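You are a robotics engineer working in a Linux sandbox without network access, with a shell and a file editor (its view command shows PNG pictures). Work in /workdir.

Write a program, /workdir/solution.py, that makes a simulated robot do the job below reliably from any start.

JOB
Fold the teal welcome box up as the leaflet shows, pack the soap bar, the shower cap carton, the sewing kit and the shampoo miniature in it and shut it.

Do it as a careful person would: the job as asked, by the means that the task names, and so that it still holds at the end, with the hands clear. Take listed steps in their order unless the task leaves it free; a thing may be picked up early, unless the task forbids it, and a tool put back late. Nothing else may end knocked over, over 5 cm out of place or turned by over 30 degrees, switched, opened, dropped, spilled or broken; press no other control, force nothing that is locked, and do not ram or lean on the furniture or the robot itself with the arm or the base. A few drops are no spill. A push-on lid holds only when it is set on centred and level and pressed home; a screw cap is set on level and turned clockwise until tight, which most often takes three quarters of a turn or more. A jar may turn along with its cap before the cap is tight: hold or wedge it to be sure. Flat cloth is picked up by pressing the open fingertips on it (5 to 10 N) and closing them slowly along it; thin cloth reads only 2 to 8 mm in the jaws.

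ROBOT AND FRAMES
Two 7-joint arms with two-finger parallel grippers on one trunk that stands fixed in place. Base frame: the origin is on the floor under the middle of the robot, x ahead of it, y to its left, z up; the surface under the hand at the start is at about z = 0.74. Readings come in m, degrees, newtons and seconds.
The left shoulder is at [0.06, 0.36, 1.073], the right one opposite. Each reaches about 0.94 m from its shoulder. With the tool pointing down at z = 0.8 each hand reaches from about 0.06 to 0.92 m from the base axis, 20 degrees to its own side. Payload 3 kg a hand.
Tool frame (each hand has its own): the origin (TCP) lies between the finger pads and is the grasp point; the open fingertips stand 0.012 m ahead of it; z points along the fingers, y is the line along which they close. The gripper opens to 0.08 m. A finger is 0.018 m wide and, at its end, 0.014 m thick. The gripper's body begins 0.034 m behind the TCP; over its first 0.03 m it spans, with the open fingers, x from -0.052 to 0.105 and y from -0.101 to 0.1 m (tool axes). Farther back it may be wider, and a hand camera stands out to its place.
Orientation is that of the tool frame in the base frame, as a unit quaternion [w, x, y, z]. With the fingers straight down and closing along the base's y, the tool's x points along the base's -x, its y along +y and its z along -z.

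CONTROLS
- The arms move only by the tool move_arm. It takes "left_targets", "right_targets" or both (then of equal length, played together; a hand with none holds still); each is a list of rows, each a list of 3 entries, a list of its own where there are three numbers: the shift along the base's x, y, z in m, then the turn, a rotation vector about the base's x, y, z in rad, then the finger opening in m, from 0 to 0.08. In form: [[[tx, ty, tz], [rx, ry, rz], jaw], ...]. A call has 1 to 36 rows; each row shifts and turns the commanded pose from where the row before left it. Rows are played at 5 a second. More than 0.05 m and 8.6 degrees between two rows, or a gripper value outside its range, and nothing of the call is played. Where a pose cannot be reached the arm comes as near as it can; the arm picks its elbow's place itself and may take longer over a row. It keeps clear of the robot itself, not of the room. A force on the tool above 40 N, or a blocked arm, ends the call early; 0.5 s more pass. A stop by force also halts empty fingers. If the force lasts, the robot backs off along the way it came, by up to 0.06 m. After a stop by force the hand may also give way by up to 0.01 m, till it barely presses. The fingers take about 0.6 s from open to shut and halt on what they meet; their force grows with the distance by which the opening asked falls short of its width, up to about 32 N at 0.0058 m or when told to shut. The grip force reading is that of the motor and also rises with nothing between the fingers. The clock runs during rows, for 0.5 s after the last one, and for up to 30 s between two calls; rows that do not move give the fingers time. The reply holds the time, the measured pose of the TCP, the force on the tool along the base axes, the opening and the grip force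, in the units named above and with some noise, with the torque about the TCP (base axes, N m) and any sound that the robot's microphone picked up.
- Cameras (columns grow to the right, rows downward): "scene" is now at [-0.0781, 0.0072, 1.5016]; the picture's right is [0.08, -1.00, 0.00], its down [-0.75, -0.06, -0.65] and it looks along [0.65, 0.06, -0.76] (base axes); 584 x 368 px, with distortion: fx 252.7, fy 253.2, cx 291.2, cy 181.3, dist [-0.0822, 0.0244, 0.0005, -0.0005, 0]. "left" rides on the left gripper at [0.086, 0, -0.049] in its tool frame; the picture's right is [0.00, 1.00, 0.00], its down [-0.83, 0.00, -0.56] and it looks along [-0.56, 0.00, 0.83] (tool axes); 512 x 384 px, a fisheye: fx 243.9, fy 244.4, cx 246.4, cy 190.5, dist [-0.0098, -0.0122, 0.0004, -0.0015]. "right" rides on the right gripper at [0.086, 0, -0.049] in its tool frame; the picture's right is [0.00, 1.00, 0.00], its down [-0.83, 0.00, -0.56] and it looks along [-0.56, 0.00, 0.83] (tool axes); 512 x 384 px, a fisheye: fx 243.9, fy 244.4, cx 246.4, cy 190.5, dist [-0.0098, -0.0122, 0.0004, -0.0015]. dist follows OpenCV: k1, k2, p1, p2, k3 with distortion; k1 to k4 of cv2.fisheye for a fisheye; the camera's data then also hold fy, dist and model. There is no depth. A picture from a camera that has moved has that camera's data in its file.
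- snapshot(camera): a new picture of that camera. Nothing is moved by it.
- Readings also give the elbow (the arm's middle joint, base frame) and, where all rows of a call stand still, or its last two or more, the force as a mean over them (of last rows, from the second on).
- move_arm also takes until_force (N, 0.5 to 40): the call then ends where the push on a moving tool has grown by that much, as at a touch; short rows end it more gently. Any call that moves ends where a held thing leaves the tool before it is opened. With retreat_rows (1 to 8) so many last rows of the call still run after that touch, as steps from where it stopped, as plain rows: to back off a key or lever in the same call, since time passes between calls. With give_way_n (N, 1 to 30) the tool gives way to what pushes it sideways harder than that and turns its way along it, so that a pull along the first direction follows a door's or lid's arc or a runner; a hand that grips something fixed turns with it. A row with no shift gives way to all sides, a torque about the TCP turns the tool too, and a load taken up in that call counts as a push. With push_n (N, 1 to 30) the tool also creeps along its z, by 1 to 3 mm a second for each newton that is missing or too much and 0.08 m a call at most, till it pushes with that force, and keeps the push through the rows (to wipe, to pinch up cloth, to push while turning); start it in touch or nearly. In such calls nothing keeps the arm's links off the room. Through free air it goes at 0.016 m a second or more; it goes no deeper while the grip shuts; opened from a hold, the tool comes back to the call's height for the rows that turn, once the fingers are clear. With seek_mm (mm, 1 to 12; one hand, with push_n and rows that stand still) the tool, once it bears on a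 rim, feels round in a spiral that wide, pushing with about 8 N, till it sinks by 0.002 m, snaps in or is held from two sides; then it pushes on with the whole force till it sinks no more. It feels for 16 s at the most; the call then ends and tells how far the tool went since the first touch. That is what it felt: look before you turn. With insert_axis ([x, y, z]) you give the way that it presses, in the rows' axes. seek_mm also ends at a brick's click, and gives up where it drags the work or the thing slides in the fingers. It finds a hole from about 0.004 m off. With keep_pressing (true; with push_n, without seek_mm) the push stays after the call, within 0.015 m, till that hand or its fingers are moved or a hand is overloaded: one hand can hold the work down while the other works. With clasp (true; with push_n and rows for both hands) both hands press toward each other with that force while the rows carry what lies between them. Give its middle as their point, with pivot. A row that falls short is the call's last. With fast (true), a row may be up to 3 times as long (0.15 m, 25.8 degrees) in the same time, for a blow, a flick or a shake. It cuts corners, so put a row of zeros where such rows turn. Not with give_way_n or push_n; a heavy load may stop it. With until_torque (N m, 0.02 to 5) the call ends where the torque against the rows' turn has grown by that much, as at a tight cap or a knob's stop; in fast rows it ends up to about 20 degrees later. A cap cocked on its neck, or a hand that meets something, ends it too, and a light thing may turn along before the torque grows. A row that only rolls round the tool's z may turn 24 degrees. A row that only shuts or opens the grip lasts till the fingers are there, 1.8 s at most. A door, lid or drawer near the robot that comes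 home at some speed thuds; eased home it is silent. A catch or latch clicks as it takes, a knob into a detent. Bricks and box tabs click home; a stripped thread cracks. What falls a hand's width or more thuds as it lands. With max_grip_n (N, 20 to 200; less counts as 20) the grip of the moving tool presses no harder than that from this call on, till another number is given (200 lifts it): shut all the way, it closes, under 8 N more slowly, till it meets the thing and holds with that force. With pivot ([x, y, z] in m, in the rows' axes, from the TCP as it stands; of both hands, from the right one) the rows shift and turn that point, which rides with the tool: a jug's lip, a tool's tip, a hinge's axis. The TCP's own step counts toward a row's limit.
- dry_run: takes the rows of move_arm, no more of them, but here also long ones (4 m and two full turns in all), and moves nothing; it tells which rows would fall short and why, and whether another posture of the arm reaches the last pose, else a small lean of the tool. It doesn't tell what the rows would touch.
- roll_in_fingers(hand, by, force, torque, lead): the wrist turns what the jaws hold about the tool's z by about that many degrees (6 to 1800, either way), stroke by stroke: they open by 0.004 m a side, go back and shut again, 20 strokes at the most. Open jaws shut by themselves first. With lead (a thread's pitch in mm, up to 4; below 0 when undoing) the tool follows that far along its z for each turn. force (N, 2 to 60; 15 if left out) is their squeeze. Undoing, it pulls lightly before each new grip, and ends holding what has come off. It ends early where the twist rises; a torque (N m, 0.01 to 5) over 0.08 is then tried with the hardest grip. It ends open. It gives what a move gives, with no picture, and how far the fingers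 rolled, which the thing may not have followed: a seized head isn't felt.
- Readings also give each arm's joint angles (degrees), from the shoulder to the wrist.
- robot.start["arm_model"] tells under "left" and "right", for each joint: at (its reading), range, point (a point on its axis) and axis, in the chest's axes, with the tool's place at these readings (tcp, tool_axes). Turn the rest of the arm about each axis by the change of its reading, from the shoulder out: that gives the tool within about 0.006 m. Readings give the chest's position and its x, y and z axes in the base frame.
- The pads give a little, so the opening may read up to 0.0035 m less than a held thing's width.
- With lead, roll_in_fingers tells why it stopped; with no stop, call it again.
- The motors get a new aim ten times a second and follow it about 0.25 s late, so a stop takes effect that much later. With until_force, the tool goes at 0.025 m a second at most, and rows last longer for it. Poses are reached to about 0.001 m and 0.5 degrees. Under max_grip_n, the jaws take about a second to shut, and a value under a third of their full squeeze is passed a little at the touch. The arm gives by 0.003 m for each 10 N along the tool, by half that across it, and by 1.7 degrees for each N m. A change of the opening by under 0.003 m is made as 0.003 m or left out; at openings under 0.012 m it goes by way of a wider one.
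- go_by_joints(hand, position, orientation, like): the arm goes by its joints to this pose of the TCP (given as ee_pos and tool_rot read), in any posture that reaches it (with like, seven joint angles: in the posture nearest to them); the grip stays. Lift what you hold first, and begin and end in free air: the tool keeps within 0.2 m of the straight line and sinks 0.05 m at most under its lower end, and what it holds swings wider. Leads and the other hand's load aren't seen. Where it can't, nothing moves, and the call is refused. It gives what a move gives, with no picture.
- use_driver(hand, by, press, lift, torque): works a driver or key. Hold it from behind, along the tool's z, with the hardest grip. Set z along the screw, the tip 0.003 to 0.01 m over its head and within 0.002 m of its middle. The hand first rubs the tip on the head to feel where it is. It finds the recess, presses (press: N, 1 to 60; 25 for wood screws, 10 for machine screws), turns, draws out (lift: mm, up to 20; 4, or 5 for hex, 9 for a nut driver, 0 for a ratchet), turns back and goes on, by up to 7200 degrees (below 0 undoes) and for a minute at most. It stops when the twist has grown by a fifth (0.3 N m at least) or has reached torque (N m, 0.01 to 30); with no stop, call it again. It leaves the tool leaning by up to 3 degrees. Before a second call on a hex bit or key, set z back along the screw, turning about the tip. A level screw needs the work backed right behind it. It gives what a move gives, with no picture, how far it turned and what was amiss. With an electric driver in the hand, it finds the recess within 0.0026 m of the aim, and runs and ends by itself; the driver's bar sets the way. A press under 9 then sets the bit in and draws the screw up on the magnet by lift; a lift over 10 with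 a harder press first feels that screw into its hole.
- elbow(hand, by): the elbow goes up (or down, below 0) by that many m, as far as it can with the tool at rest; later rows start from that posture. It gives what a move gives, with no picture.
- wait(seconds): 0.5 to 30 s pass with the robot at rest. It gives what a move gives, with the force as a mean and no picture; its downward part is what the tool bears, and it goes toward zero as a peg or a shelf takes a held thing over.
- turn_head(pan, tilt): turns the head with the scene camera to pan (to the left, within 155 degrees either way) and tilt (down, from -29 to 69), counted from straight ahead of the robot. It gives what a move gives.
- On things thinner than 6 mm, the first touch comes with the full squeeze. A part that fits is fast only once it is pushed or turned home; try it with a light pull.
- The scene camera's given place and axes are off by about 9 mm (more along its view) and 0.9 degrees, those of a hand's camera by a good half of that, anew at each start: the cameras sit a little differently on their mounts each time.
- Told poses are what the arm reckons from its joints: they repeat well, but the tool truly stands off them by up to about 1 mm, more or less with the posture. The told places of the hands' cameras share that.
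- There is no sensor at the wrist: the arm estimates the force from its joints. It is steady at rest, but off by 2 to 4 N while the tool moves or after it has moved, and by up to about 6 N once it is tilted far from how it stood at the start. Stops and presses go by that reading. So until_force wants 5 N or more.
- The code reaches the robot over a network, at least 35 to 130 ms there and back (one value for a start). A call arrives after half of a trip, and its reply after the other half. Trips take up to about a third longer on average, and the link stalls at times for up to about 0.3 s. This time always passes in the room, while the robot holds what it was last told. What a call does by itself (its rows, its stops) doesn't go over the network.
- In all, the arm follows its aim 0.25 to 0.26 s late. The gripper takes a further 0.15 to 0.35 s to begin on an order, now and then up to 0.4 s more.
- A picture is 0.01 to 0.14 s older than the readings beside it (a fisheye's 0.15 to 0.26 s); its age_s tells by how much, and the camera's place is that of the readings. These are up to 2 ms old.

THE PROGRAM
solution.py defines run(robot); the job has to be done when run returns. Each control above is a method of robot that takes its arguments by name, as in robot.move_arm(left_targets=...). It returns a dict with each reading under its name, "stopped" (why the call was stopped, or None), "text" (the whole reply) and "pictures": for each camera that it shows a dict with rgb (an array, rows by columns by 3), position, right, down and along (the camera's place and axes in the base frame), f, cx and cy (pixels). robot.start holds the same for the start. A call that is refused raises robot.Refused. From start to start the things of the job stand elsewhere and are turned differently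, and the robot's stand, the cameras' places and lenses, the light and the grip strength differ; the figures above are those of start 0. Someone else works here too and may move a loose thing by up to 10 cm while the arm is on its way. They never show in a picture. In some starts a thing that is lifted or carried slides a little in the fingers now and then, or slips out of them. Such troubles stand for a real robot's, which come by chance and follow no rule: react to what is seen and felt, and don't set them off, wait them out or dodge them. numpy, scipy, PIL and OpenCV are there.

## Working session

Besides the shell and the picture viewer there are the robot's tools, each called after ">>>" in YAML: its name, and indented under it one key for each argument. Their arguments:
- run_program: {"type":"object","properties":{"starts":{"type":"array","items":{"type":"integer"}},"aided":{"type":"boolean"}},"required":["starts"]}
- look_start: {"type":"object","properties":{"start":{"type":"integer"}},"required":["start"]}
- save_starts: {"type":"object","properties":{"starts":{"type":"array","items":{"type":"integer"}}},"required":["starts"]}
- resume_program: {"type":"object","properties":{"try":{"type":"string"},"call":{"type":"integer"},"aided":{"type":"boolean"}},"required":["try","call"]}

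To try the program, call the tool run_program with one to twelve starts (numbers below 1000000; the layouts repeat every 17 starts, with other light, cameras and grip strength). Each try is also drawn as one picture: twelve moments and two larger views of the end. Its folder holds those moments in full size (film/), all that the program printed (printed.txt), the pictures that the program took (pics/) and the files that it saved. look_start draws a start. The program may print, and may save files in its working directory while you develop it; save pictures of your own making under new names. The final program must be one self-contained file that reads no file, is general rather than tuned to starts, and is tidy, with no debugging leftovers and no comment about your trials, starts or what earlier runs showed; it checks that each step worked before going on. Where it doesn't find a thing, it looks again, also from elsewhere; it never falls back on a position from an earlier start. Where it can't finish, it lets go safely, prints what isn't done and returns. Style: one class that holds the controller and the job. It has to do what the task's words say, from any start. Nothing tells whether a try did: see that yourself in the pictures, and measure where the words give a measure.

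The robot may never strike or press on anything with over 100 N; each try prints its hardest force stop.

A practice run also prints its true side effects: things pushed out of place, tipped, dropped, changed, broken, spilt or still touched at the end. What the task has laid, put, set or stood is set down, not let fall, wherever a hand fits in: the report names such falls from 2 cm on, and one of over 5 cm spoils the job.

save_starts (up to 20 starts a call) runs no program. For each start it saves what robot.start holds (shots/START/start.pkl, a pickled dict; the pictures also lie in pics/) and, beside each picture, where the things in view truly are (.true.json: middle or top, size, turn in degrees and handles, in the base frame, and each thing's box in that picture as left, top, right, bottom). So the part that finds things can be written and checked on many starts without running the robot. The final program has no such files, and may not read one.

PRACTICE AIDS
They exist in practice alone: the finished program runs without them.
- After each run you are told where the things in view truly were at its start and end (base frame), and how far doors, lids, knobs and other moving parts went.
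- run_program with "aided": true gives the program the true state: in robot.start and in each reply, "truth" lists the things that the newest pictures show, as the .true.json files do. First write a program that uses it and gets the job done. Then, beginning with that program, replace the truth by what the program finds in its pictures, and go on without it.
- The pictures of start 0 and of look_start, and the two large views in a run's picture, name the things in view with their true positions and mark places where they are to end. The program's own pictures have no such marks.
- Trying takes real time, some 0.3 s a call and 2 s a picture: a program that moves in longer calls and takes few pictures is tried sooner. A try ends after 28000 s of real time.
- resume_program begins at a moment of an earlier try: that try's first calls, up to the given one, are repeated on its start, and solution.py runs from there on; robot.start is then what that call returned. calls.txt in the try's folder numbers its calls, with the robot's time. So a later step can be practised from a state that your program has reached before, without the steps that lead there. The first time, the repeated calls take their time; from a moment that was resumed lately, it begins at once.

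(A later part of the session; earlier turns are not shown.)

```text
truly, at the end (base frame, m): teal welcome box middle [0.523, -0.21, 0.741], turned -161.0 degrees; teal welcome box inside top [0.524, -0.211, 0.743], turned -161.0 degrees; teal welcome box back wall middle [0.543, -0.267, 0.762], turned to 86.9 degrees (shut 90.0, open 0.0); teal welcome box right side middle [0.432, -0.241, 0.762], turned to 90.5 degrees (shut 90.0, open 0.0); teal welcome box lid middle [0.526, -0.217, 0.782], turned to 93.1 degrees (shut 90.0, open 0.0); teal welcome box wall top middle [0.505, -0.157, 0.783], turned to 88.4 degrees (shut 90.0, open 0.0); teal welcome box lid flap middle [0.507, -0.164, 0.766], turned to 84.6 degrees (shut 90.0, open 0.0); teal welcome box inner wall middle [0.506, -0.16, 0.763], turned to 92.2 degrees (shut 90.0, open 0.0); teal welcome box left lid wing middle [0.61, -0.185, 0.768], turned to 97.0 degrees (shut 90.0, open 0.0); teal welcome box front wall middle [0.504, -0.154, 0.762], turned to 89.4 degrees (shut 90.0, open 0.0); teal welcome box left side middle [0.614, -0.178, 0.762], turned to 90.1 degrees (shut 90.0, open 0.0)
truly, parts that move: teal welcome box front wall turns from 90 (shut) to 0 (open) degrees: -0 at the start, -0 to 91 on the way, 89.4 at the end; teal welcome box back wall turns from 90 (shut) to 0 (open) degrees: -0 at the start, -0.1 to 90.6 on the way, 86.9 at the end; teal welcome box right side turns from 90 (shut) to 0 (open) degrees: 0 at the start, 0 to 155.4 on the way, 90.5 at the end; teal welcome box wall top turns from 90 (shut) to 0 (open) degrees: 0 at the start, -0.2 to 98.9 on the way, 88.4 at the end; teal welcome box inner wall turns from 90 (shut) to 0 (open) degrees: 0 at the start, -1.1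 to 108.9 on the way, 92.2 at the end; teal welcome box right front ear turns from 90 (shut) to 0 (open) degrees: -0 at the start, -62.3 to 146.9 on the way, 89.5 at the end; teal welcome box right back ear turns from 90 (shut) to 0 (open) degrees: 0 at the start, -62.3 to 146.4 on the way, 89.3 at the end; teal welcome box left side turns from 90 (shut) to 0 (open) degrees: 0 at the start, 0 to 153 on the way, 90.1 at the end
The right side: the edge slipped off the pad.
The right side: the right hand was stopped.
The right lid wing: the edge slipped off the pad.
The box is folded, packed and shut.

start 126: the program ran to its end; ended at 1591 s after 867 calls; force stops 1, the hardest at 40 N; side effects: none; picture: runs/087_start126/film.png
truly, at the start (base frame, m): teal welcome box middle [0.565, -0.285, 0.741], turned -159.0 degrees; soap bar middle [0.578, 0.156, 0.752], turned -54.0 degrees; teal welcome box inside top [0.565, -0.287, 0.743], turned -159.0 degrees; shower cap carton middle [0.628, 0.076, 0.752], turned -63.0 degrees; sewing kit middle [0.507, 0.111, 0.752], turned -61.0 degrees; shampoo miniature middle [0.555, 0.032, 0.752], turned -52.0 degrees; amenity tray middle [0.566, 0.094, 0.745], turned -58.0 degrees; teal welcome box right front ear middle [0.426, -0.252, 0.741], turned to -0.0 degrees (shut 90.0, open 0.0); teal welcome box right side middle [0.456, -0.328, 0.741], turned to 0.0 degrees (shut 90.0, open 0.0); teal welcome box front wall middle [0.536, -0.211, 0.741], turned to -0.0 degrees (shut 90.0, open 0.0); teal welcome box wall top middle [0.527, -0.188, 0.741], turned to 0.0 degrees (shut 90.0, open 0.0); teal welcome box inner wall middle [0.519, -0.167, 0.741], turned to 0.0 degrees (shut 90.0, open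 0.0); teal welcome box right back ear middle [0.485, -0.401, 0.741], turned to 0.0 degrees (shut 90.0, open 0.0); teal welcome box back wall middle [0.594, -0.359, 0.741], turned to -0.0 degrees (shut 90.0, open 0.0); teal welcome box left front ear middle [0.644, -0.167, 0.741], turned to -0.0 degrees (shut 90.0, open 0.0); teal welcome box left side middle [0.674, -0.242, 0.741], turned to 0.0 degrees (shut 90.0, open 0.0)
truly, at the end (base frame, m): teal welcome box middle [0.545, -0.174, 0.742], turned -161.0 degrees; soap bar middle [0.578, 0.156, 0.752], turned -54.0 degrees; teal welcome box inside top [0.545, -0.176, 0.743], turned -161.0 degrees; shower cap carton middle [0.628, 0.076, 0.752], turned -63.0 degrees; sewing kit middle [0.507, 0.111, 0.752], turned -61.0 degrees; shampoo miniature middle [0.555, 0.032, 0.752], turned -52.0 degrees; teal welcome box right lid wing middle [0.51, -0.351, 0.756], turned to 96.7 degrees (shut 90.0, open 0.0); teal welcome box lid flap middle [0.615, -0.382, 0.753], turned to 46.8 degrees (shut 90.0, open 0.0); teal welcome box lid middle [0.594, -0.32, 0.742], turned to 0.0 degrees (shut 90.0, open 0.0); teal welcome box right back ear middle [0.494, -0.253, 0.762], turned to 83.7 degrees (shut 90.0, open 0.0); teal welcome box back wall middle [0.57, -0.25, 0.742], turned to 0.0 degrees (shut 90.0, open 0.0); teal welcome box right side middle [0.454, -0.205, 0.762], turned to 90.7 degrees (shut 90.0, open 0.0); teal welcome box left lid wing middle [0.681, -0.293, 0.756], turned to 95.1 degrees (shut 90.0, open 0.0); teal welcome box left back ear middle [0.632, -0.205, 0.762], turned to 85.4 degrees (shut 90.0, open 0.0); teal welcome box wall top middle [0.527, -0.121, 0.783], turned to 80.7 degrees (shut 90.0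, open 0.0); teal welcome box inner wall middle [0.528, -0.125, 0.763], turned to 98.1 degrees (shut 90.0, open 0.0)
truly, parts that move: teal welcome box right front ear turns from 90 (shut) to 0 (open) degrees: -0 at the start, -65.8 to 146.9 on the way, 89.5 at the end; teal welcome box right side turns from 90 (shut) to 0 (open) degrees: 0 at the start, 0 to 156.5 on the way, 90.7 at the end; teal welcome box front wall turns from 90 (shut) to 0 (open) degrees: -0 at the start, -0 to 90.7 on the way, 89.4 at the end; teal welcome box wall top turns from 90 (shut) to 0 (open) degrees: 0 at the start, -0.2 to 98.5 on the way, 80.7 at the end; teal welcome box inner wall turns from 90 (shut) to 0 (open) degrees: 0 at the start, -1.3 to 110.2 on the way, 98.1 at the end; teal welcome box right back ear turns from 90 (shut) to 0 (open) degrees: 0 at the start, -65.8 to 142.8 on the way, 83.7 at the end; teal welcome box back wall turns from 90 (shut) to 0 (open) degrees: -0 at the start, -0.6 to 2.5 on the way, 0 at the end; teal welcome box left front ear turns from 90 (shut) to 0 (open) degrees: -0 at the start, -51.3 to 146.1 on the way, 89.5 at the end
The right side: the edge slipped off the pad.
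The right side: the right hand was stopped.
The left side: the edge slipped off the pad.
The left lid wing: the edge slipped off the pad.
The right lid wing: the edge slipped off the pad.
The lid flap: the edge slipped off the pad.
The lid flap: the edge slipped off the pad.
Trouble while trying to raise the lid's wings and flap: the lid flap does not stay up.
Trouble while trying to raise the lid's wings and flap: the right camera could not be brought over the work.
Trouble while trying to raise the lid's wings and flap: the right camera could not be brought over the work.
Trouble while trying to raise the lid's wings and flap: the right camera could not be brought over the work.
Not done: raise the lid's wings and flap, pack the four things, shut the lid.

start 127: the program ran to its end; ended at 1585 s after 865 calls; force stops 1, the hardest at 40 N; side effects: none; picture: runs/087_start127/film.png
truly, at the start (base frame, m): teal welcome box middle [0.625, -0.157, 0.741], turned 165.0 degrees; soap bar middle [0.695, 0.19, 0.752], turned -141.0 degrees; teal welcome box inside top [0.624, -0.159, 0.743], turned 165.0 degrees; shower cap carton middle [0.618, 0.135, 0.752], turned -150.0 degrees; sewing kit middle [0.646, 0.258, 0.752], turned -148.0 degrees; shampoo miniature middle [0.57, 0.206, 0.752], turned -139.0 degrees; amenity tray middle [0.632, 0.198, 0.745], turned -145.0 degrees; teal welcome box right back ear middle [0.491, -0.204, 0.741], turned to 0.0 degrees (shut 90.0, open 0.0); teal welcome box right side middle [0.511, -0.128, 0.741], turned to 0.0 degrees (shut 90.0, open 0.0); teal welcome box back wall middle [0.604, -0.235, 0.741], turned to -0.0 degrees (shut 90.0, open 0.0); teal welcome box right lid wing middle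 [0.481, -0.282, 0.741], turned to 0.0 degrees (shut 90.0, open 0.0); teal welcome box right front ear middle [0.532, -0.049, 0.741], turned to -0.0 degrees (shut 90.0, open 0.0); teal welcome box lid middle [0.585, -0.307, 0.741], turned to -0.0 degrees (shut 90.0, open 0.0); teal welcome box front wall middle [0.645, -0.08, 0.741], turned to -0.0 degrees (shut 90.0, open 0.0); teal welcome box wall top middle [0.651, -0.057, 0.741], turned to 0.0 degrees (shut 90.0, open 0.0); teal welcome box inner wall middle [0.657, -0.035, 0.741], turned to 0.0 degrees (shut 90.0, open 0.0)
truly, at the end (base frame, m): teal welcome box middle [0.541, -0.189, 0.741], turned -159.0 degrees; teal welcome box inside top [0.541, -0.19, 0.743], turned -159.0 degrees; teal welcome box right side middle [0.451, -0.224, 0.762], turned to 90.6 degrees (shut 90.0, open 0.0); teal welcome box back wall middle [0.562, -0.245, 0.762], turned to 86.9 degrees (shut 90.0, open 0.0); teal welcome box lid middle [0.543, -0.195, 0.783], turned to 93.0 degrees (shut 90.0, open 0.0); teal welcome box wall top middle [0.52, -0.136, 0.783], turned to 88.0 degrees (shut 90.0, open 0.0); teal welcome box lid flap middle [0.523, -0.144, 0.766], turned to 84.6 degrees (shut 90.0, open 0.0); amenity tray middle [0.632, 0.198, 0.745], turned -145.0 degrees; teal welcome box inner wall middle [0.521, -0.139, 0.763], turned to 92.7 degrees (shut 90.0, open 0.0); teal welcome box front wall middle [0.519, -0.133, 0.762], turned to 89.4 degrees (shut 90.0, open 0.0); teal welcome box left lid wing middle [0.627, -0.16, 0.768], turned to 94.2 degrees (shut 90.0, open 0.0)
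truly, parts that move: teal welcome box right back ear turns from 90 (shut) to 0 (open) degrees: 0 at the start, -63.7 to 144.7 on the way, 89.3 at the end; teal welcome box right side turns from 90 (shut) to 0 (open) degrees: 0 at the start, 0 to 155.9 on the way, 90.6 at the end; teal welcome box back wall turns from 90 (shut) to 0 (open) degrees: -0 at the start, -0.4 to 90.6 on the way, 86.9 at the end; teal welcome box right lid wing turns from 90 (shut) to 0 (open) degrees: 0 at the start, 0 to 159.9 on the way, 94.4 at the end; teal welcome box right front ear turns from 90 (shut) to 0 (open) degrees: -0 at the start, -63.8 to 147.2 on the way, 89.5 at the end; teal welcome box lid turns from 90 (shut) to 0 (open) degrees: -0 at the start, -0.1 to 93.1 on the way, 93 at the end; teal welcome box front wall turns from 90 (shut) to 0 (open) degrees: -0 at the start, -0 to 91.1 on the way, 89.4 at the end; teal welcome box wall top turns from 90 (shut) to 0 (open) degrees: 0 at the start, -0.2 to 98.3 on the way, 88 at the end
The right side: the right hand was stopped.
The lid flap: the edge slipped off the pad.
The shower cap carton: it is not where it was.
The box is folded, packed and shut.

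start 128: the program ran to its end; ended at 1847 s after 1032 calls; force stops 4, the hardest at 40 N; side effects: none; picture: runs/087_start128/film.png
truly, at the start (base frame, m): teal welcome box middle [0.556, -0.142, 0.741], turned -161.0 degrees; soap bar middle [0.689, 0.364, 0.752], turned -16.0 degrees; teal welcome box inside top [0.556, -0.143, 0.743], turned -161.0 degrees; shower cap carton middle [0.778, 0.333, 0.752], turned -25.0 degrees; sewing kit middle [0.662, 0.285, 0.752], turned -23.0 degrees; shampoo miniature middle [0.748, 0.254, 0.752], turned -14.0 degrees; teal welcome box front wall middle [0.53, -0.066, 0.741], turned to -0.0 degrees (shut 90.0, open 0.0); teal welcome box wall top middle [0.522, -0.044, 0.741], turned to 0.0 degrees (shut 90.0, open 0.0); teal welcome box inner wall middle [0.514, -0.021, 0.741], turned to 0.0 degrees (shut 90.0, open 0.0); teal welcome box right front ear middle [0.419, -0.103, 0.741], turned to -0.0 degrees (shut 90.0, open 0.0); teal welcome box right side middle [0.445, -0.18, 0.741], turned to 0.0 degrees (shut 90.0, open 0.0); teal welcome box left front ear middle [0.64, -0.026, 0.741], turned to -0.0 degrees (shut 90.0, open 0.0); teal welcome box back wall middle [0.582, -0.217, 0.741], turned to -0.0 degrees (shut 90.0, open 0.0); teal welcome box right back ear middle [0.471, -0.255, 0.741], turned to 0.0 degrees (shut 90.0, open 0.0); teal welcome box left side middle [0.666, -0.103, 0.741], turned to 0.0 degrees (shut 90.0, open 0.0); teal welcome box left back ear middle [0.692, -0.178, 0.741], turned to 0.0 degrees (shut 90.0, open 0.0)
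truly, at the end (base frame, m): teal welcome box middle [0.543, -0.192, 0.741], turned -160.0 degrees; teal welcome box inside top [0.543, -0.193, 0.743], turned -160.0 degrees; teal welcome box back wall middle [0.563, -0.248, 0.762], turned to 86.9 degrees (shut 90.0, open 0.0); teal welcome box right side middle [0.452, -0.225, 0.762], turned to 90.2 degrees (shut 90.0, open 0.0); teal welcome box lid middle [0.545, -0.198, 0.782], turned to 93.1 degrees (shut 90.0, open 0.0); amenity tray middle [0.719, 0.309, 0.745], turned -20.0 degrees; teal welcome box wall top middle [0.524, -0.139, 0.783], turned to 88.9 degrees (shut 90.0, open 0.0); teal welcome box lid flap middle [0.526, -0.146, 0.766], turned to 84.6 degrees (shut 90.0, open 0.0); teal welcome box inner wall middle [0.525, -0.142, 0.763], turned to 91.7 degrees (shut 90.0, open 0.0); teal welcome box front wall middle [0.522, -0.136, 0.762], turned to 89.4 degrees (shut 90.0, open 0.0); teal welcome box left lid wing middle [0.63, -0.165, 0.768], turned to 95.3 degrees (shut 90.0, open 0.0)
truly, parts that move: teal welcome box front wall turns from 90 (shut) to 0 (open) degrees: -0 at the start, -0.1 to 91.4 on the way, 89.4 at the end; teal welcome box wall top turns from 90 (shut) to 0 (open) degrees: 0 at the start, -0.2 to 98.4 on the way, 88.9 at the end; teal welcome box inner wall turns from 90 (shut) to 0 (open) degrees: 0 at the start, -1.3 to 108 on the way, 91.7 at the end; teal welcome box right front ear turns from 90 (shut) to 0 (open) degrees: -0 at the start, -64.3 to 145.8 on the way, 89.5 at the end; teal welcome box right side turns from 90 (shut) to 0 (open) degrees: 0 at the start, 0 to 156 on the way, 90.2 at the end; teal welcome box left front ear turns from 90 (shut) to 0 (open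) degrees: -0 at the start, -48.5 to 145.7 on the way, 89.5 at the end; teal welcome box back wall turns from 90 (shut) to 0 (open) degrees: -0 at the start, -0.1 to 90.6 on the way, 86.9 at the end; teal welcome box right back ear turns from 90 (shut) to 0 (open) degrees: 0 at the start, -64.2 to 142.4 on the way, 89.3 at the end
The left side: the edge slipped off the pad.
The right side: the right hand was stopped.
The right side: the right hand was stopped.
The right lid wing: the right hand was stopped.
The right lid wing: the right hand was stopped.
The lid flap: the edge slipped off the pad.
The lid flap: the edge slipped off the pad.
The lid flap: the edge slipped off the pad.
The box is folded, packed and shut.
```

```bash
cd /workdir
for d in runs/08[46]_start*; do echo "${d##*/} $(grep -E ' FLAP=|lid flap:' $d/log.txt | sed -n '1,12p' | grep -E ' L[0-9]+ r|lid flap:' | sed -E 's/.*FLAP=([0-9/?-]+).*/\1/; s/The lid flap: the edge.*/slip/; s/The lid flap: .*/stop/' | tr '\n' ' ')"; done; for s in 120 126; do ls runs/087_start$s/pics | grep right.png | sort -n | tail -20 | tr '\n' ' '; tail -22 runs/087_start$s/calls.txt | awk '{printf "%s:%s ",$1,$4}'; echo; done
```

```text
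084_start85 slip 4/3 17/16 15/14 55/57 
084_start86 14/13 54/56 
084_start87 slip 6/6 17/18 53/56 
084_start88 12/13 55/55 
084_start89 14/13 54/56 
084_start90 slip 5/4 15/16 50/55 
084_start91 14/13 50/54 55/56 
084_start92 slip 7/6 51/54 
084_start93 15/14 52/53 
084_start94 slip 3/2 15/14 56/57 
084_start95 12/13 56/56 
084_start96 slip 10/8 52/54 
086_start100 slip 2/? 14/? 50/? 
086_start101 slip 5/? 16/? 50/? 
086_start107 slip 1/? slip 1/? 13/? 28/? 49/? 49/? 49/? 51/? 
086_start109 slip 10/? 49/? 48/? 50/? 
086_start110 slip 2/2 16/16 51/50 
086_start111 slip 2/1 slip 2/1 15/14 31/31 34/35 36/36 51/52 
086_start112 slip 2/0 slip 3/2 16/15 50/52 51/53 
086_start113 13/? 51/? 
086_start115 slip 8/? 35/? 50/? 
086_start116 slip 6/? 16/? 51/? 
086_start97 slip 9/? 36/? 51/? 
086_start99 slip 8/? 35/? 49/? 49/? 50/? 
590_right.png 611_right.png 614_right.png 635_right.png 638_right.png 658_right.png 661_right.png 682_right.png 685_right.png 706_right.png 709_right.png 733_right.png 736_right.png 761_right.png 764_right.png 785_right.png 788_right.png 805_right.png 822_right.png 840_right.png 765:move_arm 766:move_arm 767:go_by_joints 768:move_arm 769:go_by_joints 770:move_arm 771:go_by_joints 772:snapshot 773:move_arm 774:go_by_joints 775:snapshot 776:move_arm 777:go_by_joints 778:snapshot 779:move_arm 780:move_arm 781:move_arm 782:move_arm 783:move_arm 784:go_by_joints 785:move_arm 786:go_by_joints 
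681_right.png 701_right.png 704_right.png 726_right.png 729_right.png 755_right.png 759_right.png 783_right.png 786_right.png 808_right.png 811_right.png 831_right.png 834_right.png 848_right.png 851_right.png 866_right.png 871_right.png 888_right.png 905_right.png 923_right.png 845:move_arm 846:move_arm 847:go_by_joints 848:move_arm 849:go_by_joints 850:move_arm 851:go_by_joints 852:snapshot 853:move_arm 854:go_by_joints 855:snapshot 856:move_arm 857:go_by_joints 858:snapshot 859:move_arm 860:move_arm 861:move_arm 862:move_arm 863:move_arm 864:go_by_joints 865:move_arm 866:go_by_joints 
```

```bash
cd /workdir; ls; wc final.py
```

```text
__pycache__
cal0.py
data.py
dev.py
dev_v1.py
exp.py
exp_all.py
exp_lid1.py
exp_lid2.py
exp_lid3.py
fake.py
final.py
geo.py
lay.py
lib.py
log.txt
mk.py
old_solution.py
pics
place.py
rep.py
runs
shots
sol_v1.py
sol_v2.py
sol_v3.py
sol_v4.py
sol_v5.py
solution.py
start0
summ.sh
tile.py
use.sh
vtest.py
vtest_v1.py
 1249  8556 66499 final.py
```

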